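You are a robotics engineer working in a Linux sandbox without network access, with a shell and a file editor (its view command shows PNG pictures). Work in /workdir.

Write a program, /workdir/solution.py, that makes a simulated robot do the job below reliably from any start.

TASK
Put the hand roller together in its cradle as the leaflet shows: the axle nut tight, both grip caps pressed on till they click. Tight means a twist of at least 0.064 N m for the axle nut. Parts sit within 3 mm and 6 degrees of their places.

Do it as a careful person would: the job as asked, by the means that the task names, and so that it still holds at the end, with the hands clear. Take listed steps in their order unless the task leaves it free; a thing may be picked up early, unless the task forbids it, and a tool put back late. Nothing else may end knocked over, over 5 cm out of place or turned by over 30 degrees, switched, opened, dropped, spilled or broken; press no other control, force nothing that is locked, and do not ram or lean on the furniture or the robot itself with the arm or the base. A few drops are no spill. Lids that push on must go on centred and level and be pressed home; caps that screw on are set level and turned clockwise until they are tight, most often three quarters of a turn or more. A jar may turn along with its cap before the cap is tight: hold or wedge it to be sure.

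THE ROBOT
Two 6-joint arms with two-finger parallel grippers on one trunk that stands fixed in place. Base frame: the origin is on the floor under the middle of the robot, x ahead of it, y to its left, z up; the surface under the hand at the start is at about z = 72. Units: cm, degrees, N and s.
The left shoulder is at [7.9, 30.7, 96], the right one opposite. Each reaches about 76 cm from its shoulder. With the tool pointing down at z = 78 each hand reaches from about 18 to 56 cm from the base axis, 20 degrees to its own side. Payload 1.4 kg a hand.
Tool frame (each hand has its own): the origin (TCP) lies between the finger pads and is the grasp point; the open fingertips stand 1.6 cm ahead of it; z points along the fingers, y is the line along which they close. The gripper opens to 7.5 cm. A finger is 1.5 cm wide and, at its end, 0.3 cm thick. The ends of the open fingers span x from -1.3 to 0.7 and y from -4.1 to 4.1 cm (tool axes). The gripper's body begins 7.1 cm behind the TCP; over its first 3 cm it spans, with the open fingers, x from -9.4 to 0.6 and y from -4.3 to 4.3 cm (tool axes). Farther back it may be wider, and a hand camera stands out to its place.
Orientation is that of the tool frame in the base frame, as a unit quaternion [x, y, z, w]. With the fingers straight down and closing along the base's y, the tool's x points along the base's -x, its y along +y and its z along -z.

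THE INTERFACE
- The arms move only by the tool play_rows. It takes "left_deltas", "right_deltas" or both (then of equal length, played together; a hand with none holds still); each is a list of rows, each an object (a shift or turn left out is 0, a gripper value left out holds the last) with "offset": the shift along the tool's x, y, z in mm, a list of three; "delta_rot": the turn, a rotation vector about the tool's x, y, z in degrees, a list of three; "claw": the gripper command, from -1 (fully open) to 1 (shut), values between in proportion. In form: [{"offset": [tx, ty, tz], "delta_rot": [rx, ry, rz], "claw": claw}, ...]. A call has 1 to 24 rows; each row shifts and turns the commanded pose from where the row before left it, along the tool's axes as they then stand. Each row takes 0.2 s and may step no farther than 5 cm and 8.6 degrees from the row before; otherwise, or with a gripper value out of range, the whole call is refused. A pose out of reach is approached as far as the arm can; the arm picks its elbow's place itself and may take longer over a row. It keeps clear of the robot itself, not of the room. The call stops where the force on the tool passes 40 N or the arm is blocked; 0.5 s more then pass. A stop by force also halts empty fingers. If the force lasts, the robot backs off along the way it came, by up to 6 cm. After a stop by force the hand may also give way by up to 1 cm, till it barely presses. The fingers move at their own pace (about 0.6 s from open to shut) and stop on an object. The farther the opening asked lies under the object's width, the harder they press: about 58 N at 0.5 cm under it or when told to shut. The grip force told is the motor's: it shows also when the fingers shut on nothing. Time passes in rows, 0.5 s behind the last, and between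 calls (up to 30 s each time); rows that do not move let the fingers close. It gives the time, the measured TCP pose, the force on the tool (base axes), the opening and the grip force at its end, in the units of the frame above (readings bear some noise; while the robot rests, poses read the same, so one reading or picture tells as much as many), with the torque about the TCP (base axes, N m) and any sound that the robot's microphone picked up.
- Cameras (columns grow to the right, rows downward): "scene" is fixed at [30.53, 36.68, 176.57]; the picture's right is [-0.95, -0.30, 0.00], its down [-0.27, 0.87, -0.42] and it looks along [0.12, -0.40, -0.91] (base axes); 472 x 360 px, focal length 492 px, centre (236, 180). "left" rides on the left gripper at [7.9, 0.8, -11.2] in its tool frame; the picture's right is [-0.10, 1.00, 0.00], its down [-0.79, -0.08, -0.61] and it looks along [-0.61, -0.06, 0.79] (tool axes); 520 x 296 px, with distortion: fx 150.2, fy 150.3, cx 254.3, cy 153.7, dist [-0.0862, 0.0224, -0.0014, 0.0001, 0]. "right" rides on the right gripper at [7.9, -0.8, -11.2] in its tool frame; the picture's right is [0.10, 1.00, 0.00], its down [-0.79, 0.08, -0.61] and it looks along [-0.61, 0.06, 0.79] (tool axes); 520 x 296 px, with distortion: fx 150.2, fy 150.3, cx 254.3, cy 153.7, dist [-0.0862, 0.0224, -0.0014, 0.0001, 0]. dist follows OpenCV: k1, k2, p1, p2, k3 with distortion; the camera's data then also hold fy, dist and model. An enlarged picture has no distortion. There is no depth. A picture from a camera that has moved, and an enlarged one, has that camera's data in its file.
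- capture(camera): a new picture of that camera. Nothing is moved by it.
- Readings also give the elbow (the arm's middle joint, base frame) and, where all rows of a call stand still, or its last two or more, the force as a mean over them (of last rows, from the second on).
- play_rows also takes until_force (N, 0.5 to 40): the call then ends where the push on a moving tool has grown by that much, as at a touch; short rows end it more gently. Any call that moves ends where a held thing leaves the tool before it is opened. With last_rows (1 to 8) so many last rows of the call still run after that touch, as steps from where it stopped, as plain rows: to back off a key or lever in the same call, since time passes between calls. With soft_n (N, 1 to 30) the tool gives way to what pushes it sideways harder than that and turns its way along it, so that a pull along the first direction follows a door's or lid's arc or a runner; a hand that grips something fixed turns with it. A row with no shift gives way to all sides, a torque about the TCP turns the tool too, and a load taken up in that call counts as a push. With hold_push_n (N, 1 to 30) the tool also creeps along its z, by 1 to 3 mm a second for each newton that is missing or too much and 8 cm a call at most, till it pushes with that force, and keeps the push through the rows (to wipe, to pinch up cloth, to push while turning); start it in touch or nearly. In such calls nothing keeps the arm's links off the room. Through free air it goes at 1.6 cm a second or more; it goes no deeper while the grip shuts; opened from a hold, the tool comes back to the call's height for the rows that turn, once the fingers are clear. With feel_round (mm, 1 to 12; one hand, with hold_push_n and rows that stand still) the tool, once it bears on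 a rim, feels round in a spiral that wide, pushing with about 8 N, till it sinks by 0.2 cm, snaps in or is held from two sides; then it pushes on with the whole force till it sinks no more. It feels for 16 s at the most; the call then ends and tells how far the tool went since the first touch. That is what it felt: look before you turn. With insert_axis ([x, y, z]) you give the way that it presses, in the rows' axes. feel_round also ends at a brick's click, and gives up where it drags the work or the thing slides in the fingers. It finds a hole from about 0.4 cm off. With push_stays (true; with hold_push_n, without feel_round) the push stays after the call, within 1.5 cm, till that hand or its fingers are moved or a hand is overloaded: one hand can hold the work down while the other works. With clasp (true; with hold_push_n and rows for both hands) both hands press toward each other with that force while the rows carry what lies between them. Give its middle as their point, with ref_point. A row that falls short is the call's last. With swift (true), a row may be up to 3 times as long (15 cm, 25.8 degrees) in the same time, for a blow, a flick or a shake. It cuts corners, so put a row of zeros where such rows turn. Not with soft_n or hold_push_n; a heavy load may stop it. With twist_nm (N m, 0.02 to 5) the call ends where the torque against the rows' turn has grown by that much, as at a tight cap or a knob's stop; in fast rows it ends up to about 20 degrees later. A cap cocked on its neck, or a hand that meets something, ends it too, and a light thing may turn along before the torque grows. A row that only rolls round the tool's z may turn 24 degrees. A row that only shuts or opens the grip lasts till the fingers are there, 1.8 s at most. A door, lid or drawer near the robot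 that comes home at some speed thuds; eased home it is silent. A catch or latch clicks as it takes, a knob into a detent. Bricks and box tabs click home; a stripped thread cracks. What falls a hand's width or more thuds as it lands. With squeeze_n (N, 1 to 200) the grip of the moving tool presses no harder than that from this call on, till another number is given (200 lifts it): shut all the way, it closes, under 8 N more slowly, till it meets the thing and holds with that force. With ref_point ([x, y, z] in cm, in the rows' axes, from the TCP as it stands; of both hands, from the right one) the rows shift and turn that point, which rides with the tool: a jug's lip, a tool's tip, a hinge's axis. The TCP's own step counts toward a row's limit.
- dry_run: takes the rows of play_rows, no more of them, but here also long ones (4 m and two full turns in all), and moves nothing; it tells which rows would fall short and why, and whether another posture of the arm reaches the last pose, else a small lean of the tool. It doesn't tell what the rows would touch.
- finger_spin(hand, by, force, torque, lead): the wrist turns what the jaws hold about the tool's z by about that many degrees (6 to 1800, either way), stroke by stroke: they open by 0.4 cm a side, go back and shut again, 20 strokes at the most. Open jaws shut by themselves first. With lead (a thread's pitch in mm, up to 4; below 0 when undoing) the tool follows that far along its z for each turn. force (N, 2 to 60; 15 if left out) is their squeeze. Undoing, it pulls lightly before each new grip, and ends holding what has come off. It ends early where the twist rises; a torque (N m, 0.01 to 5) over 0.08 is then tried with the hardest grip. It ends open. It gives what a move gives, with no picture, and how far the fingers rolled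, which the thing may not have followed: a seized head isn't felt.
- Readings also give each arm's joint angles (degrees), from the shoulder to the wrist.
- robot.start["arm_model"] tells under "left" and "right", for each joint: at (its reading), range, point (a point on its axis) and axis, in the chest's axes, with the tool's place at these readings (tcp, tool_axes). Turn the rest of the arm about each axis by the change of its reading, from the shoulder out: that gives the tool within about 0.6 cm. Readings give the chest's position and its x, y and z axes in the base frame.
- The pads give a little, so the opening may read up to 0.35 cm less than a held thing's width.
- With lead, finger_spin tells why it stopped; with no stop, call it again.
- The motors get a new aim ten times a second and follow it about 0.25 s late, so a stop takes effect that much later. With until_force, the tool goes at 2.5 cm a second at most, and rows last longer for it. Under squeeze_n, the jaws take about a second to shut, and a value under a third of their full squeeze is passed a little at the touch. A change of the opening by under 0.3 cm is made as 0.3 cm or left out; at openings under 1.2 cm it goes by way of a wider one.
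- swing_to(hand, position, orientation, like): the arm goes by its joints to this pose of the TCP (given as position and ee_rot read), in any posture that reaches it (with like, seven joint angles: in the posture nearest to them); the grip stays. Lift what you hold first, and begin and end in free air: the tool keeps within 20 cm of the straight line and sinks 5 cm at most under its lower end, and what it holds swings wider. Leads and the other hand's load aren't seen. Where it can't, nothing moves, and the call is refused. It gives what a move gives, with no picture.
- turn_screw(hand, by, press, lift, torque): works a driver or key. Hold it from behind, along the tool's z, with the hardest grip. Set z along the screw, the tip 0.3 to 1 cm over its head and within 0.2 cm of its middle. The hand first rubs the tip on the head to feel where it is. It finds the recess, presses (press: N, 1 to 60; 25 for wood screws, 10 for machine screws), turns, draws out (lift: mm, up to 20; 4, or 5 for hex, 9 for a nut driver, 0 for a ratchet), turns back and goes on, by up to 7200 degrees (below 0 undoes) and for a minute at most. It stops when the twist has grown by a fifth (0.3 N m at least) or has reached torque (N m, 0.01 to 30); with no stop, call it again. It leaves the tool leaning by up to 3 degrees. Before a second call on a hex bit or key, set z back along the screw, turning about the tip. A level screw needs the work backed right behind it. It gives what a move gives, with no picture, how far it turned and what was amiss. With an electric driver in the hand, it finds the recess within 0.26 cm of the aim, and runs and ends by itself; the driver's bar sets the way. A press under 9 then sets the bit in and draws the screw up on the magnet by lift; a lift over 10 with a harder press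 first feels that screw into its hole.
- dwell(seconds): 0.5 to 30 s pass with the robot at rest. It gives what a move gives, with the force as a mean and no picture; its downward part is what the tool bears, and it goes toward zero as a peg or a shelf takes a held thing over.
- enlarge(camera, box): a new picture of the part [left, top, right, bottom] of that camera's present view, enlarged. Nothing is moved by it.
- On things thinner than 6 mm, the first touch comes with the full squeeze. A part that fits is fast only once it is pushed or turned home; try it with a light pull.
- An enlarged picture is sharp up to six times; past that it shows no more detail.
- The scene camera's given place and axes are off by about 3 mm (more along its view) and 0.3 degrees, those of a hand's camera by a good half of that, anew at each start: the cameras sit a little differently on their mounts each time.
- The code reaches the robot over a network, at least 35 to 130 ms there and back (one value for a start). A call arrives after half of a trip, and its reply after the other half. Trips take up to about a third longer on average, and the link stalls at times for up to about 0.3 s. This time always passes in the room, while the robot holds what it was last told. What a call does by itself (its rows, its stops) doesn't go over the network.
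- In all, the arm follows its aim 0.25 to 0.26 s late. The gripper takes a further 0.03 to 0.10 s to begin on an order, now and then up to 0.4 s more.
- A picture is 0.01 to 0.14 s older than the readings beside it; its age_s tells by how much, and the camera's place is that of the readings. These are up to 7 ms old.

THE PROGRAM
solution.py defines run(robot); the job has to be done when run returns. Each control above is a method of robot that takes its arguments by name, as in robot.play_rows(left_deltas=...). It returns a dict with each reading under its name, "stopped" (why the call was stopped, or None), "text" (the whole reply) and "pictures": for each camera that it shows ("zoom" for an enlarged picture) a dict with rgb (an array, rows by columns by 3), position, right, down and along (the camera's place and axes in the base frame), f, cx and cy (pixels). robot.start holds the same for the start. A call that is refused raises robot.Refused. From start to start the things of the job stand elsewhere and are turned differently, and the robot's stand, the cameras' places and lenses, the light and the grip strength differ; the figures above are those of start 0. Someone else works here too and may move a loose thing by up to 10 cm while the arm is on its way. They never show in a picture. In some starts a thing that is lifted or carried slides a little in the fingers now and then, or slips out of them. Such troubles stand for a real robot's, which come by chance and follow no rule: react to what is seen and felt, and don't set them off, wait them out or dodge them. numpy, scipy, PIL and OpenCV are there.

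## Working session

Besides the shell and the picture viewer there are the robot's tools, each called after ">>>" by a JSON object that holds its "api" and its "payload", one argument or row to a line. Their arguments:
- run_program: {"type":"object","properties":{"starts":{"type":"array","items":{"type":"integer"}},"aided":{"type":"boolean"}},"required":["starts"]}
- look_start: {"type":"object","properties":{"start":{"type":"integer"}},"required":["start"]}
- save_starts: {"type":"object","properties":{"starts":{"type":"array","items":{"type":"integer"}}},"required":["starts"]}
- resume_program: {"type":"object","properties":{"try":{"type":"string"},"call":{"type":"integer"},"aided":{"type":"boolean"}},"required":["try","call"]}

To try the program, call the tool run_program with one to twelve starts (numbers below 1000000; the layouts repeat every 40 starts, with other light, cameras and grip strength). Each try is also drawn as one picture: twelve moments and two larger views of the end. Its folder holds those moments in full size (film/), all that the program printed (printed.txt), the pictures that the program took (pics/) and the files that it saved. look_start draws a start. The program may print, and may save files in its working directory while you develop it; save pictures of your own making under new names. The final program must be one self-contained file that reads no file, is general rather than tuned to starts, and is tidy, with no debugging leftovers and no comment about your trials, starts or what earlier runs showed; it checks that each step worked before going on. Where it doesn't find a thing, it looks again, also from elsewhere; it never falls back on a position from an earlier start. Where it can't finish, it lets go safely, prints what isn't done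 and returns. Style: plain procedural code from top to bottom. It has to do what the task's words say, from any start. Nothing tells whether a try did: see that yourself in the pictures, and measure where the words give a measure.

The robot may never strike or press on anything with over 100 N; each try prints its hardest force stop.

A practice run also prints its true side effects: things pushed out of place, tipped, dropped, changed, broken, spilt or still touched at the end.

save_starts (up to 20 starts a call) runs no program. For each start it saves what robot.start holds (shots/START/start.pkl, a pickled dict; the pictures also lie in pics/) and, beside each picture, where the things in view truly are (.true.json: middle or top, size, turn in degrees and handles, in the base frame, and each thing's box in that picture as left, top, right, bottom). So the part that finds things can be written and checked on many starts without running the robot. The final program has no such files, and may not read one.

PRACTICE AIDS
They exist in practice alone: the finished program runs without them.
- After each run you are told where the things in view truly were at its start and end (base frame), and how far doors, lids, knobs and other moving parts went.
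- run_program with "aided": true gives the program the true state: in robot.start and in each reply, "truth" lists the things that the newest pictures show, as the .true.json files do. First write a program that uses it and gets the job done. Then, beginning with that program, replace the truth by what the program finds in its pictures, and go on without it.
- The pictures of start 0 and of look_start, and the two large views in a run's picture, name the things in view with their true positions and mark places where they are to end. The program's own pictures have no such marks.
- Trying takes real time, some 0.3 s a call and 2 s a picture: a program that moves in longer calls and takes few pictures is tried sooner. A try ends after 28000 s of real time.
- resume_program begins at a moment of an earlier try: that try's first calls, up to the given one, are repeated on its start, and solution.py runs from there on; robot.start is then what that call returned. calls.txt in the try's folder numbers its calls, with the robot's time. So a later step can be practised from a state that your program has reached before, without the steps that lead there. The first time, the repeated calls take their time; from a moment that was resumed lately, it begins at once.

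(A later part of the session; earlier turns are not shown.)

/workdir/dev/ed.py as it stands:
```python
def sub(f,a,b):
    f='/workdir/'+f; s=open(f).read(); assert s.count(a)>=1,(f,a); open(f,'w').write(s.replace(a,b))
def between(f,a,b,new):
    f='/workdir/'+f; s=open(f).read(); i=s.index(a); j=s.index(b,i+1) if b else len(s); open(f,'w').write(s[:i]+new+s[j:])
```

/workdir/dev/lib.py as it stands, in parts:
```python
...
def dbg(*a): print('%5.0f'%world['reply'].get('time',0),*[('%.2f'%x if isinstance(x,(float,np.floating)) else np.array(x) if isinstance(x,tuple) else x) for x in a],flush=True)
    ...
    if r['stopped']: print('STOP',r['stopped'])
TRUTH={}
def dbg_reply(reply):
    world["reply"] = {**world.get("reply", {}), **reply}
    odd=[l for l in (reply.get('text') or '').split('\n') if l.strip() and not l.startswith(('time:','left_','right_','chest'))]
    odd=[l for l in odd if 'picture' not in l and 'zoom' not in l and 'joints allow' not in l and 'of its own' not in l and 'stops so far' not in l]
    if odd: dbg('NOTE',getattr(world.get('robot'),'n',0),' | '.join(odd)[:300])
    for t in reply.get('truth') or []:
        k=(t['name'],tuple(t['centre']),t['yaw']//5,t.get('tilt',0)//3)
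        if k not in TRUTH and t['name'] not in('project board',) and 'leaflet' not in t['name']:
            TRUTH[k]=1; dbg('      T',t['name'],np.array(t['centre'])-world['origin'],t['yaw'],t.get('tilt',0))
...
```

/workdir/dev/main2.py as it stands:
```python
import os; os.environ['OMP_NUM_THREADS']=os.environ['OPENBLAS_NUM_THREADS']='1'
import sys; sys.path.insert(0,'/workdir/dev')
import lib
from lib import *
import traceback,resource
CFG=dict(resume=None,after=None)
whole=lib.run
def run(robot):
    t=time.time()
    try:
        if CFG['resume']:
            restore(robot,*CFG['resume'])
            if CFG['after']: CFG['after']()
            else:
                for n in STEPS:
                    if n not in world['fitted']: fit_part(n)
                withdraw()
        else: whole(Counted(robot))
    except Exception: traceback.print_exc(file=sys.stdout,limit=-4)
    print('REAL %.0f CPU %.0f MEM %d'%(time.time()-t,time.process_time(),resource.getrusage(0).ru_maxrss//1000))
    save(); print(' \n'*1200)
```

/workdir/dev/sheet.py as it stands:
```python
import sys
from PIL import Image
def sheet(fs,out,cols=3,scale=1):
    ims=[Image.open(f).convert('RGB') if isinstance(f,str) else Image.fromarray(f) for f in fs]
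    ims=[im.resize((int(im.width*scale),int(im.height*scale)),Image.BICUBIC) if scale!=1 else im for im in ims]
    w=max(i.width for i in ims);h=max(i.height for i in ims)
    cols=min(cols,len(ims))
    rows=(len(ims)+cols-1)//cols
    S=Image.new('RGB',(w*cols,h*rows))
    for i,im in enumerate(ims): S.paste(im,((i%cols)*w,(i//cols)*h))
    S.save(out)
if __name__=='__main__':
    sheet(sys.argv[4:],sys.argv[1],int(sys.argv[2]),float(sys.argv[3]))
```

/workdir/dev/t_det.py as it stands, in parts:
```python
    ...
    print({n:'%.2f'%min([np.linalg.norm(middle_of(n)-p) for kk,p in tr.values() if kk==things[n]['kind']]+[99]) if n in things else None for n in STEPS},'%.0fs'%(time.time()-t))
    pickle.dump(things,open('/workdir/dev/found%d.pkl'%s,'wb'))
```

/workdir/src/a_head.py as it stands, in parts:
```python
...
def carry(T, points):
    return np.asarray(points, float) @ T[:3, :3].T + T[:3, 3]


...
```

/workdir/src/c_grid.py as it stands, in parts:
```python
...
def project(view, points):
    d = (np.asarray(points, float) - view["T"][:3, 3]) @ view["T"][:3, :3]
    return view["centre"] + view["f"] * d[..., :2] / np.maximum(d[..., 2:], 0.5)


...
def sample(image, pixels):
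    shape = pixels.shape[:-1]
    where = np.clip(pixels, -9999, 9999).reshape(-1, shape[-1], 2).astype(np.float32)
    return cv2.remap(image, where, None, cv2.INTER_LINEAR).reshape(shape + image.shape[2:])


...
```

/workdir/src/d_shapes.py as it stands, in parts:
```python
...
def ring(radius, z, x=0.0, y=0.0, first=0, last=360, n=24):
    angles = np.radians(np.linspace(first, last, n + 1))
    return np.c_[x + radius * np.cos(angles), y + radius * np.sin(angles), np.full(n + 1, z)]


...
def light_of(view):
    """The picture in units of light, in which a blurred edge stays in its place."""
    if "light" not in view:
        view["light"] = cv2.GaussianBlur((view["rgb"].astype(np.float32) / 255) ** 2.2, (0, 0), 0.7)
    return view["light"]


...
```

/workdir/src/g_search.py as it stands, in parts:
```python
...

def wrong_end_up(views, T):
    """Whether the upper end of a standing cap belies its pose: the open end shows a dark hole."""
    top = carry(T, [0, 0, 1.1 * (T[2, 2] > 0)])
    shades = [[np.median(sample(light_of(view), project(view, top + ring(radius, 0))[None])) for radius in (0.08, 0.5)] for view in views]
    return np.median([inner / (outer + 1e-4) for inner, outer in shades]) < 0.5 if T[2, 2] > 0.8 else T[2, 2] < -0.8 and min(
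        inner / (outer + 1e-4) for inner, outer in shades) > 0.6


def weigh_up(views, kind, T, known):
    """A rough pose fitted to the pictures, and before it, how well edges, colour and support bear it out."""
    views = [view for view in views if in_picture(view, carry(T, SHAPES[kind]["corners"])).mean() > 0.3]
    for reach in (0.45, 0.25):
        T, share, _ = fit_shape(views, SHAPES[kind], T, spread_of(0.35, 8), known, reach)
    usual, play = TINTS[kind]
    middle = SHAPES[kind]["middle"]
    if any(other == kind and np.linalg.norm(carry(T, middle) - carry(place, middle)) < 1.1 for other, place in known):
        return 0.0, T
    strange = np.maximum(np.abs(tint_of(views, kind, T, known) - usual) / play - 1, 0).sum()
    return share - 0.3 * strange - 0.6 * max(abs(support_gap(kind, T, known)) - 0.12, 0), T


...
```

```bash
cd /workdir; cat dev/ed.py; cat > /tmp/e5.py <<'EOF'
import sys; sys.path.insert(0,'/workdir/dev')
from ed import *
between('src/g_search.py','def wrong_end_up','def weigh_up','''def hole_on_top(views, T):
    """Whether the upper end of a standing cap shows its dark hole."""
    top = carry(T, [0, 0, 1.1 * (T[2, 2] > 0)])
    shades = [[np.median(sample(light_of(view), project(view, top + ring(radius, 0))[None])) for radius in (0.08, 0.5)] for view in views]
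    return 2 * sum(inner < 0.35 * outer for inner, outer in shades) > len(shades)


''')
sub('src/g_search.py','''    return share - 0.3 * strange''','''    if kind == "cap" and abs(T[2, 2]) > 0.8:
        strange += hole_on_top(views, T) == (T[2, 2] > 0)
    return share - 0.3 * strange''')
EOF
python3 /tmp/e5.py; grep -n "def hole_on_top" -A22 src/g_search.py | head -40; cat dev/t_det.py; cat src/c_grid.py
```

```text
def sub(f,a,b):
    f='/workdir/'+f; s=open(f).read(); assert s.count(a)>=1,(f,a); open(f,'w').write(s.replace(a,b))
def between(f,a,b,new):
    f='/workdir/'+f; s=open(f).read(); i=s.index(a); j=s.index(b,i+1) if b else len(s); open(f,'w').write(s[:i]+new+s[j:])
97:def hole_on_top(views, T):
98-    """Whether the upper end of a standing cap shows its dark hole."""
99-    top = carry(T, [0, 0, 1.1 * (T[2, 2] > 0)])
100-    shades = [[np.median(sample(light_of(view), project(view, top + ring(radius, 0))[None])) for radius in (0.08, 0.5)] for view in views]
101-    return 2 * sum(inner < 0.35 * outer for inner, outer in shades) > len(shades)
102-
103-
104-def weigh_up(views, kind, T, known):
105-    """A rough pose fitted to the pictures, and before it, how well edges, colour and support bear it out."""
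106-    views = [view for view in views if in_picture(view, carry(T, SHAPES[kind]["corners"])).mean() > 0.3]
107-    for reach in (0.45, 0.25):
108-        T, share, _ = fit_shape(views, SHAPES[kind], T, spread_of(0.35, 8), known, reach)
109-    usual, play = TINTS[kind]
110-    middle = SHAPES[kind]["middle"]
111-    if any(other == kind and np.linalg.norm(carry(T, middle) - carry(place, middle)) < 1.1 for other, place in known):
112-        return 0.0, T
113-    strange = np.maximum(np.abs(tint_of(views, kind, T, known) - usual) / play - 1, 0).sum()
114-    if kind == "cap" and abs(T[2, 2]) > 0.8:
115-        strange += hole_on_top(views, T) == (T[2, 2] > 0)
116-    return share - 0.3 * strange - 0.6 * max(abs(support_gap(kind, T, known)) - 0.12, 0), T
117-
118-
119-def best_of(matches):
from sim import *
def survey(s):
    L=load('018_start%d'%s); return [v for v in L if v['tag']=='survey' and v['fixed'] and not (s==8 and v['hand']=='right')]
if __name__=='__main__':
  world['reply']={}
  for s in map(int,sys.argv[1:]):
    V=survey(s); setup(s); tr={k:(t['kind'],carry(t['T'],SHAPES[t['kind']]['middle'])) for k,t in things.items()}
    t=time.time(); print('start',s,len(V))
    search(V,list(STEPS))
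    print({n:'%.2f'%min([np.linalg.norm(middle_of(n)-p) for kk,p in tr.values() if kk==things[n]['kind']]+[99]) if n in things else None for n in STEPS},'%.0fs'%(time.time()-t))
    pickle.dump(things,open('/workdir/dev/found%d.pkl'%s,'wb'))
# ---------------------------------------------------------------- pictures

def project(view, points):
    d = (np.asarray(points, float) - view["T"][:3, 3]) @ view["T"][:3, :3]
    return view["centre"] + view["f"] * d[..., :2] / np.maximum(d[..., 2:], 0.5)


def depth_of(view, points):
    return (np.asarray(points, float) - view["T"][:3, 3]) @ view["T"][:3, 2]


def rays(view, pixels):
    flat = (np.asarray(pixels, float) - view["centre"]) / view["f"]
    return np.concatenate([flat, np.ones(flat.shape[:-1] + (1,))], -1) @ view["T"][:3, :3].T


def on_plane(view, pixels, z):
    d, eye = rays(view, pixels), view["T"][:3, 3]
    return eye + d * (z - eye[2]) / np.minimum(d[..., 2:], -1e-3)


def in_picture(view, points, margin=4):
    uv = project(view, points)
    size = np.array(view["rgb"].shape[1::-1])
    return (depth_of(view, points) > 2) & np.all((uv > margin) & (uv < size - 1 - margin), -1)


def pixel_motion(view, points):
    """How the pixels of points move as the points do: n x 2 x 3."""
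    d = (points - view["T"][:3, 3]) @ view["T"][:3, :3]
    J = np.zeros((len(points), 2, 3))
    J[:, 0, 0] = J[:, 1, 1] = 1
    J[:, :, 2] = -d[:, :2] / d[:, 2:]
    return (J * (view["f"] / d[:, 2])[:, None, None]) @ view["T"][:3, :3].T


def sample(image, pixels):
    shape = pixels.shape[:-1]
    where = np.clip(pixels, -9999, 9999).reshape(-1, shape[-1], 2).astype(np.float32)
    return cv2.remap(image, where, None, cv2.INTER_LINEAR).reshape(shape + image.shape[2:])


def make_view(picture, T):
    image = picture["rgb"].astype(np.float32)
    red, green, blue = cv2.split(cv2.GaussianBlur(image, (0, 0), 1.2) + 4)
    teal = ((green - red) / (green + red) > 0.07) & (blue > red)
    inner = cv2.erode(teal.astype(np.uint8), np.ones((7, 7), np.uint8), borderValue=0).astype(np.float32)
    light = np.log(image @ np.float32([0.45, 0.3, 0.25]) + 10)
    blur = max(1.0, picture["f"] / 400)
    ridge = cv2.GaussianBlur(light, (0, 0), 0.9 * blur) - cv2.GaussianBlur(light, (0, 0), 2.4 * blur)
    return dict(rgb=picture["rgb"], T=T, f=picture["f"], centre=np.array([picture["cx"], picture["cy"]]) - 0.5,
                teal=teal, inner=inner, ridge=np.clip(ridge, -0.05, 0.05) * inner)


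def snap(hand, zoom, aim=None):
    """An enlarged picture round a point (else round the fingertips), posed by the arm's model."""
    arm = arms[hand]
    T = tool(hand) @ arm["mount"]
    aim = carry(tool(hand), [0.5, 0, 3.0]) if aim is None else aim
    half = arm["size"] / (2 * zoom)
    middle = np.clip(project(dict(T=T, f=arm["lens"][0], centre=arm["lens"][1]), aim), half, arm["size"] - half)
    box = [int(round(b)) for b in (*(middle - half), *(middle + half))]
    picture = take_in(world["robot"].enlarge(camera=hand, box=box))["pictures"]["zoom"]
    return dict(make_view(picture, tool(hand) @ arm["mount"]), hand=hand, tool=tool(hand), width=arm["width"])


# ---------------------------------------------------------------- the camera's pose from the mat's grid

GRID_X = 15.5 - 2 * np.arange(16) + np.array([-4, 1, 1, 0, 0, 0, 0, -4, 0, 0, 0, -4, 0, 0, 0, 0]) / 100
GRID_Y = 38.0 - 2 * np.arange(39) + np.array([-4, 0, 1, 4, 5, -3, -1, 1, 4, -1, 1, 2, 4, -3, -1, 1, -1, -1, 0, 2, 4, -2,
                                              -3, 1, -2, -1, 1, 3, -4, -2, 0, 2, -3, -1, 1, 3, -4, -1, 1]) / 100
GRID_MIDDLES = np.array([(x, y - 1, 0) for x in GRID_X for y in GRID_Y[:-1]]
                        + [(x - 1, y, 0) for x in GRID_X[:-1] for y in GRID_Y])
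GRID_WAYS = np.array([(0, 1.0, 0)] * (16 * 38) + [(1.0, 0, 0)] * (15 * 39))


def grid_search(view, span):
    """Rough camera pose, but for whole grid cells: the turn that lines the grid up, then height and phase."""
    rows, columns = np.nonzero(view["inner"])
    if len(rows) < 1500:
        return None
    weight, d = view["ridge"][rows, columns], rays(view, np.c_[columns, rows])
    keep = np.nonzero((weight > np.percentile(weight, 80)) & (unit(d)[:, 2] < -0.3))[0]
    if len(keep) < 300:
        return None
    keep = keep[::max(1, len(keep) // 6000)]
    weight, d = weight[keep], d[keep]
    steps, yaws = (np.radians(np.arange(-limit, limit + 0.01, 0.4)) for limit in (span, 2 * span))
    sharpness = np.zeros((2, len(yaws), len(steps)))
    for i, yaw in enumerate(yaws):
        turned = d @ rot(UP * yaw).T
        for axis in (0, 1):
            for j, tilt in enumerate(steps):
                bins = np.arctan2(turned[:, axis], -turned @ rot(np.eye(3)[axis] * tilt)[2]) * view["f"] / 1.5
                counts = np.bincount((bins - bins.min()).astype(int), weight)
                sharpness[axis, i, j] = np.sum((counts - gaussian_filter1d(counts, 3)) ** 2)
    i = np.argmax(sharpness.max(2).sum(0))
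    R = rot([*steps[sharpness[:, i].argmax(1)], 0]) @ rot(UP * yaws[i])
    T, d = twisted(view["T"], np.r_[0, 0, 0, rotvec(R)], view["tool"][:3, 3]), d @ R.T
    options = []
    for rise in np.arange(-2, 2.01, 0.08):
        hits = T[:2, 3] - d[:, :2] * (T[2, 3] + rise) / d[:, 2:] - [1.5, 0]
        folds = [gaussian_filter1d(np.bincount((h % 2 * 20).astype(int) % 40, weight, 40), 1, mode="wrap") for h in hits.T]
        options.append((sum(f.max() for f in folds), [1 - ((f.argmax() + 0.5) / 20 + 1) % 2 for f in folds] + [rise]))
    return shifted(T, max(options)[1])


def grid_marks(view, reach):
    """Where the grid's lines lie near where they are expected."""
    shown = in_picture(view, GRID_MIDDLES)
    points, ways = GRID_MIDDLES[shown], GRID_WAYS[shown]
    if len(points) < 8:
        return None
    J = pixel_motion(view, points)
    along = np.einsum("nij,nj->ni", J, ways)
    normals = unit(along[:, ::-1] * [-1, 1])
    spacing = 2 * np.abs(np.einsum("ni,nij,nj->n", normals, J, np.cross(ways, UP)))
    offsets = np.arange(-np.ceil(reach) - 1, np.ceil(reach) + 1.01, 0.5)
    track = project(view, points[:, None] + np.linspace(-0.85, 0.85, 25)[:, None] * ways[:, None])
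    band = (track[:, None] + offsets[:, None, None] * normals[:, None, None]).reshape(len(points), -1, 2)
    profile, cover = (sample(view[k], band).reshape(len(points), len(offsets), -1).mean(2) for k in ("ridge", "inner"))
    profile[np.abs(offsets) > np.maximum(0.4 * spacing, 1.6)[:, None]] = -1
    n, k = np.arange(len(points)), np.clip(profile.argmax(1), 1, len(offsets) - 2)
    a, b, c = profile[n, k - 1], profile[n, k], profile[n, k + 1]
    good = (b >= np.maximum(a, c)) & (np.minimum(a, c) > -1) & (b > 0.002) & (cover[n, k] > 0.6) & (spacing > 6)
    found = project(view, points) + normals * (offsets[k] + 0.25 * (a - c) / np.minimum(a - 2 * b + c, -1e-9))[:, None]
    weight = np.clip(b / 0.012, 0, 1) ** 2 * np.clip(np.linalg.norm(along, axis=1) / 15, 0, 1)
    expected = np.sum((cover[:, len(offsets) // 2] > 0.6) & (spacing > 6))
    return points[good], normals[good], found[good], weight[good], expected


def grid_fit(view, T, spread):
    """Camera pose that lays the grid on its picture and the covariance of that, or None."""
    pivot, start, scale = view["tool"][:3, 3], T, max(1.0, view["f"] / 300)
    prior = np.linalg.inv(spread)
    for reach in (7, 4, 2, 1.5):
        marks = grid_marks(dict(view, T=T), reach * scale)
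        if marks is None or len(marks[0]) < 12:
            return None
        points, normals, found, weight, expected = marks
        for k in range(4):
            posed = dict(view, T=T)
            miss = np.sum((found - project(posed, points)) * normals, 1) / scale
            g = np.einsum("ni,nij->nj", normals, pixel_motion(posed, points)) / scale
            A = -np.c_[g, np.cross(points - pivot, g)]
            w = weight / 0.35 ** 2 / (1 + (miss / max(reach / (2 + k), 0.4)) ** 2) ** 2
            H = A.T @ (A * w[:, None])
            T = twisted(T, np.linalg.solve(H + prior, A.T @ (w * miss) - prior @ twist_between(start, T, pivot)), pivot)
    hits = np.sum(np.abs(miss) < 0.6)
    if hits < max(12, 0.5 * expected):
        return None
    return T, np.linalg.inv(H + prior / 100)


def learn_from(view, fit):
    hand, pivot = view["hand"], view["tool"][:3, 3]
    noise = fit[1] + np.diag([0.005] * 3 + [0.0002] * 3) ** 2
    update_model(hand, model_terms(hand, arms[hand]["read"]), twist_between(view["T"], fit[0], pivot), noise)
    view.update(tool=tool(hand), T=tool(hand) @ arms[hand]["mount"], fixed=True)


def grid_fix(view):
    """The camera's pose by the grid, in the cell that the arm's model makes likeliest, or None."""
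    A, pivot = model_terms(view["hand"], arms[view["hand"]]["read"]), view["tool"][:3, 3]
    spread = 4 * A @ arms[view["hand"]]["cov"] @ A.T + np.diag([0.1] * 3 + [0.004] * 3) ** 2
    fit = grid_fit(view, view["T"], spread)
    if fit is None:
        rough = grid_search(view, 3)
        fit = None if rough is None else grid_fit(view, rough, spread)
    if fit is None:
        return None
    cells = np.array([(x, y, 0, 0, 0, 0) for x in (0, -2, 2) for y in (0, -2, 2)])
    errors = twist_between(view["T"], fit[0], pivot) + cells
    k = np.argmin(np.sum(errors @ np.linalg.inv(spread) * errors, 1))
    if np.abs(errors[k, :3]).max() > 1.1:
        return None
    return grid_fit(view, shifted(fit[0], cells[k, :3]), spread) if k else fit


def look(hand, zoom=1.8, aim=None):
    """A picture whose camera pose is fixed by the grid where that can be seen."""
    for zoom in (zoom, 1.25):
        view = dict(snap(hand, zoom, aim), fixed=False)
        fit = grid_fix(view)
        if fit is not None:
            dbg_look(view, fit)
            learn_from(view, fit)
            break
        dbg_unfixed(view)
        take_in(world["robot"].dwell(seconds=0.5))
    return view


def mat_middle(view, T):
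    """Where the mat's middle lies, to whole grid cells, going by its outline."""
    height, width = view["teal"].shape
    pixels = np.mgrid[2:width:4, 2:height:4].reshape(2, -1).T
    pixels = pixels[unit(rays(dict(view, T=T), pixels))[:, 2] < -0.25]
    beyond = view["T"][:3, 3] + 30 * unit(rays(view, pixels))
    pixels = pixels[~hidden_by(hand_solids(view["width"])[:5], view["tool"], beyond, view["T"][:3, 3], 0.4)]
    points = on_plane(dict(view, T=T), pixels, 0)[:, :2]
    vote = np.where(view["teal"][pixels[:, 1], pixels[:, 0]], 1.0, -0.4)
    seen = points[vote > 0]
    guess = 2 * np.round(np.median(seen, 0) / 2)
    inside = [np.abs(points[:, k] - guess[k] - np.arange(-40, 41, 2)[:, None]) < MAT_HALF[k] for k in (0, 1)]
    score = (inside[0] * vote) @ inside[1].T
    return guess + 2 * np.array(np.unravel_index(score.argmax(), score.shape)) - 40
```

```bash
cd /workdir; cat > dev/build.py <<'EOF'
import glob,re,sys
out=[]
for f in sorted(glob.glob('/workdir/src/[a-y]_*.py')):
    L=[l for l in open(f).read().rstrip('\n').split('\n') if not re.match(r'\s*(for view in close: )?dbg(_\w+)?\(',l)]
    out.append('\n'.join(L))
s='\n\n\n'.join(out)+'\n'
assert 'dbg' not in s
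compile(s,'x','exec')
open(sys.argv[1] if len(sys.argv)>1 else '/workdir/solution.py','w').write(s)
print(len(s.split('\n')),'lines')
EOF
python3 dev/build.py /tmp/built.py; python3 -m pyflakes /tmp/built.py 2>&1 | head
python3 - <<'EOF'
import sys; sys.path.insert(0,'/workdir/dev')
from ed import *
sub('dev/lib.py','''    odd=[l for l in (reply.get('text')''','''    if reply.get('time',0)>LIMIT[0]: raise Abort()
    odd=[l for l in (reply.get('text')''')
sub('dev/lib.py','TRUTH={}','TRUTH={}\nLIMIT=[2300]\nclass Abort(Exception): pass')
EOF
cat solution.py; cat dev/brief.py; free -m
```

```text
1966 lines
python3.13: No module named pyflakes
import sys; sys.path.insert(0,'/workdir/dev')
from main2 import *
import sys,re
run=sys.argv[1]; extra=sys.argv[2] if len(sys.argv)>2 else 'zzzz'; t0,t1=(map(float,sys.argv[3:5]) if len(sys.argv)>4 else (0,1e9))
n=0;c=0;t=0
for l in open('/workdir/runs/%s/printed.txt'%run):
    l=re.sub(r'\s+',' ',l).replace('[ ','[').replace(' ]',']').strip()
    if not l: continue
    m=re.match(r'\d+ ',l)
    if m: t=float(m.group())
    if not t0<=t<=t1: continue
    if not re.search(extra,l):
        if 'out of reach' in l: n+=1; continue
        if re.search(r'NOTE \d+ stops so far: \d+$',l): continue
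        if 'caught at' in l: c+=1; continue
        if re.match(r'\d+ (low|T |push|nut |hold|lined|search|sight|hover|at grasp|shut|in fingers|closely|frame|hangs|CHECK)',l): continue
        if 'seated' in l: m=re.match(r'(.*?)\[(.*?)\] (.*)',l); l=m.group(1)+str(max(map(float,m.group(2).split())))+' '+m.group(3)
    if n or c: print('   (%d out of reach, %d caught)'%(n,c)); n=c=0
    print(l[:int(sys.argv[5]) if len(sys.argv)>5 else 130])
               total        used        free      shared  buff/cache   available
Mem:            3984         355        3553          13         309        3629
Swap:              0           0           0
```

>>> {"api": "run_program", "payload": {
  "starts": [3,6,8,9,14,17,11,13],
  "aided": true
}}

```text
start 3: the program ran to its end; ended at 808 s after 783 calls; force stops 0; side effects: none; picture: runs/035_start3/film.png
truly, at the start (base frame, cm): nylon bush middle [51.4, 35.0, 73.3], turned 179.0 degrees; roller core middle [54.2, 22.2, 76.1], turned -168.0 degrees; rubber sleeve middle [54.8, -1.3, 76.1], turned -109.0 degrees; nylon bush middle [61.0, 27.0, 73.3], turned 90.0 degrees; wooden grip middle [52.6, -32.4, 73.7], turned 135.0 degrees; side arm middle [41.8, 8.2, 74.3], turned 94.0 degrees; axle nut middle [46.5, -10.2, 73.1], turned 50.0 degrees
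truly, at the end (base frame, cm): nylon bush middle [63.1, 9.0, 73.6], turned 158.0 degrees; rubber sleeve middle [63.1, 9.0, 77.1], turned -95.0 degrees; nylon bush middle [63.1, 9.0, 80.5], turned 84.0 degrees; wooden grip middle [63.0, -2.3, 77.1], turned -91.0 degrees; side arm middle [41.9, 8.2, 74.3], turned 94.0 degrees; axle nut middle [46.5, -10.2, 73.1], turned 50.0 degrees; grip cap middle [50.3, -0.1, 73.2], turned 21.0 degrees; grip cap middle [44.3, -17.4, 73.2], turned 103.0 degrees
ving up: the arm could not be fitted
Not done: arm, nut, near cap, far cap
REAL 990 CPU 71 MEM 352

start 6: the program ran to its end; ended at 2060 s after 1411 calls; force stops 0; side effects: none; picture: runs/035_start6/film.png
truly, at the start (base frame, cm): nylon bush middle [52.3, 29.6, 73.3], turned -148.0 degrees; roller core middle [43.7, 16.3, 76.1], turned 12.0 degrees; rubber sleeve middle [45.9, 25.6, 76.1], turned -5.0 degrees; nylon bush middle [61.0, 22.0, 73.3], turned 90.0 degrees; wooden grip middle [40.3, -16.5, 73.6], turned 99.0 degrees; side arm middle [48.2, -0.9, 75.1], turned 135.0 degrees; axle nut middle [51.6, -14.2, 73.1], turned -26.0 degrees
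truly, at the end (base frame, cm): roller core middle [63.0, 4.0, 77.1], turned 11.0 degrees; rubber sleeve middle [62.9, 3.9, 77.1], turned -13.0 degrees; nylon bush middle [63.0, 3.9, 80.6], turned 87.0 degrees; wooden grip middle [63.0, -7.2, 77.1], turned -90.0 degrees; side arm middle [66.4, -1.6, 77.6], turned -60.0 degrees; axle nut middle [51.6, -14.2, 73.1], turned -26.0 degrees; grip cap middle [48.5, -20.4, 73.2], turned -72.0 degrees; grip cap middle [59.6, 2.5, 73.2], turned -42.0 degrees
ng up: the arm could not be fitted
Not done: arm, nut, near cap, far cap
REAL 1995 CPU 349 MEM 377

start 8: the program ran to its end; ended at 1684 s after 1422 calls; force stops 0; side effects: none; picture: runs/035_start8/film.png
truly, at the start (base frame, cm): nylon bush middle [59.6, -21.6, 73.3], turned -117.0 degrees; roller core middle [55.2, 27.2, 76.1], turned -179.0 degrees; rubber sleeve middle [55.9, 11.3, 76.1], turned 177.0 degrees; wooden grip middle [45.1, -21.9, 73.7], turned -30.0 degrees; side arm middle [50.1, -6.8, 75.1], turned 13.0 degrees; axle nut middle [40.4, 8.2, 72.9], turned -49.0 degrees; grip cap middle [49.2, -38.9, 73.2], turned 65.0 degrees; grip cap middle [54.1, -17.5, 73.2], turned -165.0 degrees; project board middle [57.5, -7.0, 74.3], turned -90.0 degrees; roller frame middle [63.0, -8.7, 77.7], turned -90.0 degrees
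truly, at the end (base frame, cm): nylon bush middle [63.0, -1.1, 73.6], turned -113.0 degrees; roller core middle [63.0, -1.1, 77.1], turned 153.0 degrees; rubber sleeve middle [63.0, -1.1, 77.1], turned 165.0 degrees; nylon bush middle [63.0, -1.1, 80.5], turned 78.0 degrees; wooden grip middle [63.0, -12.2, 77.1], turned 91.0 degrees; side arm middle [63.0, -8.8, 79.9], turned -90.0 degrees; axle nut middle [63.0, -1.1, 82.2], turned -138.0 degrees; grip cap middle [63.1, -15.7, 79.2], turned -153.0 degrees
03  0.04]
The roller is together, its nut tight and both caps clicked on.
REAL 3097 CPU 85 MEM 352

start 9: the program ran to its end; ended at 1033 s after 975 calls; force stops 0; side effects: none; picture: runs/035_start9/film.png
truly, at the start (base frame, cm): nylon bush middle [43.1, 13.8, 73.3], turned 16.0 degrees; roller core middle [43.9, 8.6, 76.1], turned 133.0 degrees; rubber sleeve middle [44.8, -1.1, 76.1], turned -47.0 degrees; nylon bush middle [61.0, 22.0, 73.3], turned 90.0 degrees; wooden grip middle [58.7, -35.7, 73.7], turned -30.0 degrees; side arm middle [53.2, -3.2, 74.5], turned -110.0 degrees; axle nut middle [50.2, -37.0, 73.1], turned 177.0 degrees; grip cap middle [43.0, -29.0, 73.2], turned -45.0 degrees; grip cap middle [46.5, -24.7, 73.2], turned 88.0 degrees
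truly, at the end (base frame, cm): nylon bush middle [63.1, 3.9, 73.6], turned 30.0 degrees; roller core middle [63.1, 3.9, 77.1], turned 146.0 degrees; rubber sleeve middle [63.1, 3.9, 77.1], turned -35.0 degrees; nylon bush middle [63.1, 3.9, 80.5], turned 91.0 degrees; wooden grip middle [58.7, -5.6, 73.9], turned -92.0 degrees; side arm middle [53.2, -3.2, 74.5], turned -110.0 degrees; axle nut middle [50.2, -37.0, 73.1], turned 177.0 degrees; grip cap middle [43.0, -29.0, 73.2], turned -45.0 degrees; grip cap middle [46.5, -24.7, 73.2], turned 88.0 degrees
 the grip could not be fitted
Not done: grip, arm, nut, near cap, far cap
REAL 1280 CPU 92 MEM 352

start 14: the program ran to its end; ended at 1902 s after 1647 calls; force stops 0; side effects: none; picture: runs/035_start14/film.png
truly, at the start (base frame, cm): nylon bush middle [45.6, 9.8, 73.3], turned 149.0 degrees; roller core middle [27.6, -4.6, 76.1], turned -9.0 degrees; rubber sleeve middle [34.4, 11.3, 76.1], turned -171.0 degrees; nylon bush middle [46.0, 22.0, 73.3], turned 90.0 degrees; wooden grip middle [28.7, -16.4, 73.7], turned -7.0 degrees; side arm middle [33.5, -2.7, 75.1], turned -90.0 degrees; axle nut middle [43.3, -11.8, 73.1], turned -144.0 degrees; grip cap middle [23.9, -26.9, 72.6], turned -116.0 degrees; grip cap middle [43.8, -5.5, 73.2], turned -64.0 degrees; roller frame middle [48.0, -3.7, 77.7], turned -90.0 degrees; project board middle [42.5, -2.0, 74.3], turned -90.0 degrees
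truly, at the end (base frame, cm): nylon bush middle [48.0, 4.1, 73.6], turned -5.0 degrees; roller core middle [48.0, 4.1, 77.1], turned 69.0 degrees; rubber sleeve middle [48.1, 4.0, 77.1], turned -135.0 degrees; nylon bush middle [48.0, 4.1, 80.5], turned 96.0 degrees; wooden grip middle [48.1, -7.2, 77.1], turned -90.0 degrees; side arm middle [48.2, -3.7, 79.9], turned -90.0 degrees; axle nut middle [48.1, 4.1, 82.2], turned -116.0 degrees; grip cap middle [48.1, -10.5, 79.2], turned -49.0 degrees; grip cap middle [48.1, -3.7, 79.2], turned 72.0 degrees
01 0.11]
The roller is together, its nut tight and both caps clicked on.
REAL 3336 CPU 141 MEM 361

start 17: the program ran to its end; ended at 1725 s after 1341 calls; force stops 0; side effects: none; picture: runs/035_start17/film.png
truly, at the start (base frame, cm): nylon bush middle [30.5, 26.5, 73.2], turned 130.0 degrees; roller core middle [34.4, 19.7, 76.1], turned 47.0 degrees; rubber sleeve middle [46.3, 2.6, 76.1], turned 35.0 degrees; nylon bush middle [51.0, 37.0, 73.3], turned 90.0 degrees; wooden grip middle [43.9, -11.4, 73.7], turned 89.0 degrees; side arm middle [42.1, 42.0, 74.3], turned -97.0 degrees; axle nut middle [32.5, -14.1, 73.1], turned -90.0 degrees; grip cap middle [36.8, -21.6, 73.2], turned 106.0 degrees; grip cap middle [30.2, 9.3, 72.7], turned -84.0 degrees; project board middle [47.5, 13.0, 74.3], turned -90.0 degrees; roller frame middle [53.0, 11.3, 77.7], turned -90.0 degrees
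truly, at the end (base frame, cm): nylon bush middle [53.1, 19.1, 73.6], turned -133.0 degrees; roller core middle [53.1, 19.0, 77.1], turned 58.0 degrees; rubber sleeve middle [53.0, 19.0, 77.1], turned 46.0 degrees; nylon bush middle [53.1, 19.0, 80.6], turned 158.0 degrees; wooden grip middle [53.0, 8.0, 77.1], turned 90.0 degrees; side arm middle [53.1, 11.4, 79.9], turned -90.0 degrees; axle nut middle [53.1, 19.1, 82.2], turned -65.0 degrees; grip cap middle [53.0, 11.3, 79.2], turned 149.0 degrees; grip cap middle [53.0, 4.5, 79.2], turned -135.0 degrees; project board middle [47.5, 13.1, 74.3], turned -90.0 degrees; roller frame middle [53.1, 11.4, 77.7], turned -90.0 degrees
1  0.11]
The roller is together, its nut tight and both caps clicked on.
REAL 2420 CPU 104 MEM 357

start 11: the program ran to its end; ended at 2165 s after 1830 calls; force stops 0; side effects: none; picture: runs/035_start11/film.png
truly, at the start (base frame, cm): nylon bush middle [49.3, 15.9, 73.3], turned 90.0 degrees; roller core middle [38.6, 14.5, 76.1], turned -115.0 degrees; rubber sleeve middle [44.6, 38.9, 76.1], turned 18.0 degrees; nylon bush middle [56.0, 32.0, 73.3], turned 90.0 degrees; wooden grip middle [41.4, -20.2, 73.7], turned -8.0 degrees; side arm middle [32.4, 2.8, 72.9], turned 89.0 degrees; axle nut middle [54.4, -21.3, 73.1], turned 12.0 degrees; project board middle [52.5, 8.0, 74.3], turned -90.0 degrees; roller frame middle [58.0, 6.3, 77.7], turned -90.0 degrees
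truly, at the end (base frame, cm): nylon bush middle [58.0, 14.0, 73.6], turned 105.0 degrees; roller core middle [58.1, 14.0, 77.1], turned -109.0 degrees; rubber sleeve middle [58.1, 14.0, 77.1], turned -4.0 degrees; nylon bush middle [58.0, 14.0, 80.5], turned 87.0 degrees; wooden grip middle [58.1, 2.8, 77.1], turned 90.0 degrees; side arm middle [58.1, 6.2, 79.9], turned -90.0 degrees; axle nut middle [58.1, 14.0, 82.2], turned 120.0 degrees; grip cap middle [58.1, 6.2, 79.2], turned -112.0 degrees; grip cap middle [58.1, -0.6, 79.2], turned 77.0 degrees
02 0.08]
The roller is together, its nut tight and both caps clicked on.
REAL 3625 CPU 130 MEM 376

start 13: the program ran to its end; ended at 1806 s after 1487 calls; force stops 0; side effects: none; picture: runs/035_start13/film.png
truly, at the start (base frame, cm): nylon bush middle [30.4, -13.7, 73.2], turned -66.0 degrees; roller core middle [47.6, 4.6, 76.1], turned 98.0 degrees; rubber sleeve middle [49.1, 25.7, 76.1], turned -158.0 degrees; nylon bush middle [51.0, 17.0, 73.3], turned 90.0 degrees; wooden grip middle [47.4, -19.4, 73.7], turned -114.0 degrees; side arm middle [39.1, -15.1, 75.1], turned 80.0 degrees; axle nut middle [47.4, -9.4, 73.1], turned -152.0 degrees; grip cap middle [51.3, 3.3, 73.2], turned 12.0 degrees; grip cap middle [44.7, -29.7, 73.2], turned -16.0 degrees; project board middle [47.5, -7.0, 74.3], turned -90.0 degrees; roller frame middle [53.0, -8.7, 77.7], turned -90.0 degrees
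truly, at the end (base frame, cm): nylon bush middle [53.0, -1.1, 73.6], turned 21.0 degrees; roller core middle [53.0, -1.1, 77.1], turned 96.0 degrees; rubber sleeve middle [53.0, -1.0, 77.1], turned -178.0 degrees; nylon bush middle [53.0, -1.1, 80.5], turned 81.0 degrees; wooden grip middle [53.1, -12.3, 77.1], turned -90.0 degrees; side arm middle [53.0, -8.8, 79.9], turned -90.0 degrees; axle nut middle [53.0, -1.1, 82.2], turned -118.0 degrees; grip cap middle [53.1, -15.7, 79.2], turned 31.0 degrees; grip cap middle [53.0, -8.9, 79.2], turned 3.0 degrees
    0.06]
The roller is together, its nut tight and both caps clicked on.
REAL 3461 CPU 82 MEM 352
```

```bash
cd /workdir; for s in 3 9; do echo "== $s"; python3 dev/brief.py 035_start$s zzzz 400 1e9 150; done
```

```text
== 3
406 PLAN upper bush True left -1.56 [0.7 -0.1 -0.71] [0.67 -0.25 -0.7] [5.5 5.98 8.78]
   (0 out of reach, 4 caught)
514 seated upper bush 0.96 [0.03 -0.01 0.46]
514 PRESS upper bush left [0.57 -0.21 -0.79] 10
548 seated upper bush 0.97 [0.04 0.01 0.18]
548 PRESS upper bush left [0.57 -0.21 -0.79] 18
579 NOTE 581 stopped in row 12 (left hand): the arm was blocked (hand on something outside); the commanded pose is now the measured one
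588 seated upper bush 0.97 [0.04 0.01 -0.01]
605 PLAN grip True right -17.67 [0.5 -0.5 -0.71] [0.22 0.7 -0.68] [5.5 -5.27 3.52]
   (3 out of reach, 1 caught)
714 seated grip 0.96 [-0. -0.03 0.03 -0.06 -0.03 -0.01]
Trying again: the arm cannot be brought to its place
Trying again: the arm cannot be brought to its place
Trying again: the arm cannot be brought to its place
Trying again: the arm cannot be brought to its place
Trying again: the arm cannot be brought to its place
Trying again: the arm cannot be brought to its place
Trying again: the arm cannot be brought to its place
Giving up: the arm could not be fitted
Not done: arm, nut, near cap, far cap
REAL 990 CPU 71 MEM 352
== 9
408 seated sleeve 0.88 [-0.06 -0.07 -0.02]
417 PLAN upper bush True left -1.57 [0.69 -0.14 -0.71] [0.67 -0.25 -0.7] [5.46 5.97 8.79]
   (0 out of reach, 1 caught)
496 seated upper bush 0.98 [-0.01 -0.03 0.61]
496 PRESS upper bush left [0.53 -0.3 -0.79] 10
531 seated upper bush 0.99 [0.01 -0.02 0.38]
531 PRESS upper bush left [0.57 -0.21 -0.79] 18
562 NOTE 585 stopped in row 9 (left hand): the arm was blocked (hand on something outside); the commanded pose is now the measured one
571 seated upper bush 0.98 [0.02 -0.04 -0.01]
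Trying again: the grip cannot be brought to its place
604 PLAN grip True right -21.93 [0.61 -0.36 -0.71] [0.22 0.7 -0.68] [5.5 -5.28 3.52]
623 NOTE 639 stopped in row 5 (right hand): the held thing left the tool; the commanded pose is now the measured one
Trying again: the right hand did not get there (stopped in row 5 (right hand): the held thing left the tool; the commanded pose is now the measured on
635 seated grip 0.38 [0.52 -0.04 0.91 0.53 -0.04 0.94]
702 PLAN grip False right -24.16 [0.51 -0.33 -0.79] [0.43 0.43 -0.79] [-12. 15. 0.]
751 PLAN grip True left -20.41 [0.5 0.5 -0.71] [0.2 -0.71 -0.68] [5.46 -5.26 3.52]
   (2 out of reach, 1 caught)
840 UNFIXED
   (7 out of reach, 1 caught)
873 UNFIXED
   (6 out of reach, 0 caught)
888 UNFIXED
903 seated grip 0.52 [0.54 -0.12 -0.06 0.36 -0.12 0.07]
Trying again: the grip is not down on its seat
911 seated grip 0.44 [0.11 -0.03 0.14 -0.33 -0.01 0.39]
Trying again: the grip cannot be brought to its place
Trying again: the grip cannot be brought to its place
Trying again: the grip cannot be brought to its place
Trying again: the grip cannot be brought to its place
Giving up: the grip could not be fitted
Not done: grip, arm, nut, near cap, far cap
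REAL 1280 CPU 92 MEM 352
```

```bash
cd /workdir; for s in 6; do echo "== $s"; python3 dev/brief.py 035_start$s zzzz 400 1e9 150; done
```

```text
== 6
440 seated upper bush 0.97 [0.02 0.01 0.56]
440 PRESS upper bush left [0.57 -0.21 -0.79] 10
507 seated upper bush 0.98 [-0.01 0.03 0.06]
516 PLAN grip True right -13.95 [0.06 0.7 -0.71] [0.18 0.7 -0.69] [5.48 -5.29 3.53]
538 NOTE 497 stopped in row 4 (right hand): the held thing left the tool; the commanded pose is now the measured one
Trying again: the grip has slipped out of the fingers
553 seated grip 0.38 [0.36 0.06 -0.03 0.37 0.06 -0.]
614 PLAN grip True right -14.70 [0.32 -0.49 -0.81] [0.25 0.5 -0.83] [5.47 -5.27 3.53]
686 seated grip 0.91 [0.03 -0.02 -0. 0.01 -0.02 -0.]
695 PLAN arm False left -15.96 [0.27 -0.38 -0.88] [0.1 0.37 -0.92] [-10.01 22.44 -0.]
756 PLAN arm True right -12.51 [0.54 0.52 -0.66] [0.38 0.64 -0.66] [5.51 5.92 5.73]
Trying again: the arm has slipped out of the fingers
802 seated arm 0.23 [0.13 0.04 -0.09 0.25 0.08 -0.18 0.42 0.08 -0.26]
865 PLAN arm False left -31.27 [-0.24 -0.39 -0.89] [0.13 0.6 -0.79] [-11.22 22.19 0.45]
916 PLAN arm False left -16.89 [0. 0. -1.] [-0. -0. -1.] [-10.01 22.44 0.]
960 PLAN arm True right -13.89 [0.54 0.52 -0.66] [0.39 0.64 -0.66] [5.53 5.92 5.69]
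   (0 out of reach, 4 caught)
Trying again: the arm has slipped out of the fingers
1094 seated arm 0.23 [0.19 -0.02 1.1 0.12 -0.07 1.22 -0.04 -0.07 1.33]
Trying again: the arm is nowhere to be seen
1291 seated arm 0.23 [0.01 -0. 0.96 0.02 -0.02 0.99 0.02 -0.02 1.02]
Trying again: the arm is nowhere to be seen
1487 seated arm 0.23 [0.24 -0.01 1.06 0.01 -0.06 1.2 -0.08 -0.06 1.32]
Trying again: the arm is nowhere to be seen
1681 seated arm 0.25 [0.22 0.04 0.07 0.26 0.1 -0.08 0.44 0.1 -0.22]
Trying again: the arm is nowhere to be seen
1877 seated arm 0.26 [0.22 0.06 0.08 0.26 0.12 -0.08 0.43 0.12 -0.23]
Trying again: the arm is nowhere to be seen
Giving up: the arm could not be fitted
Not done: arm, nut, near cap, far cap
REAL 1995 CPU 349 MEM 377
```

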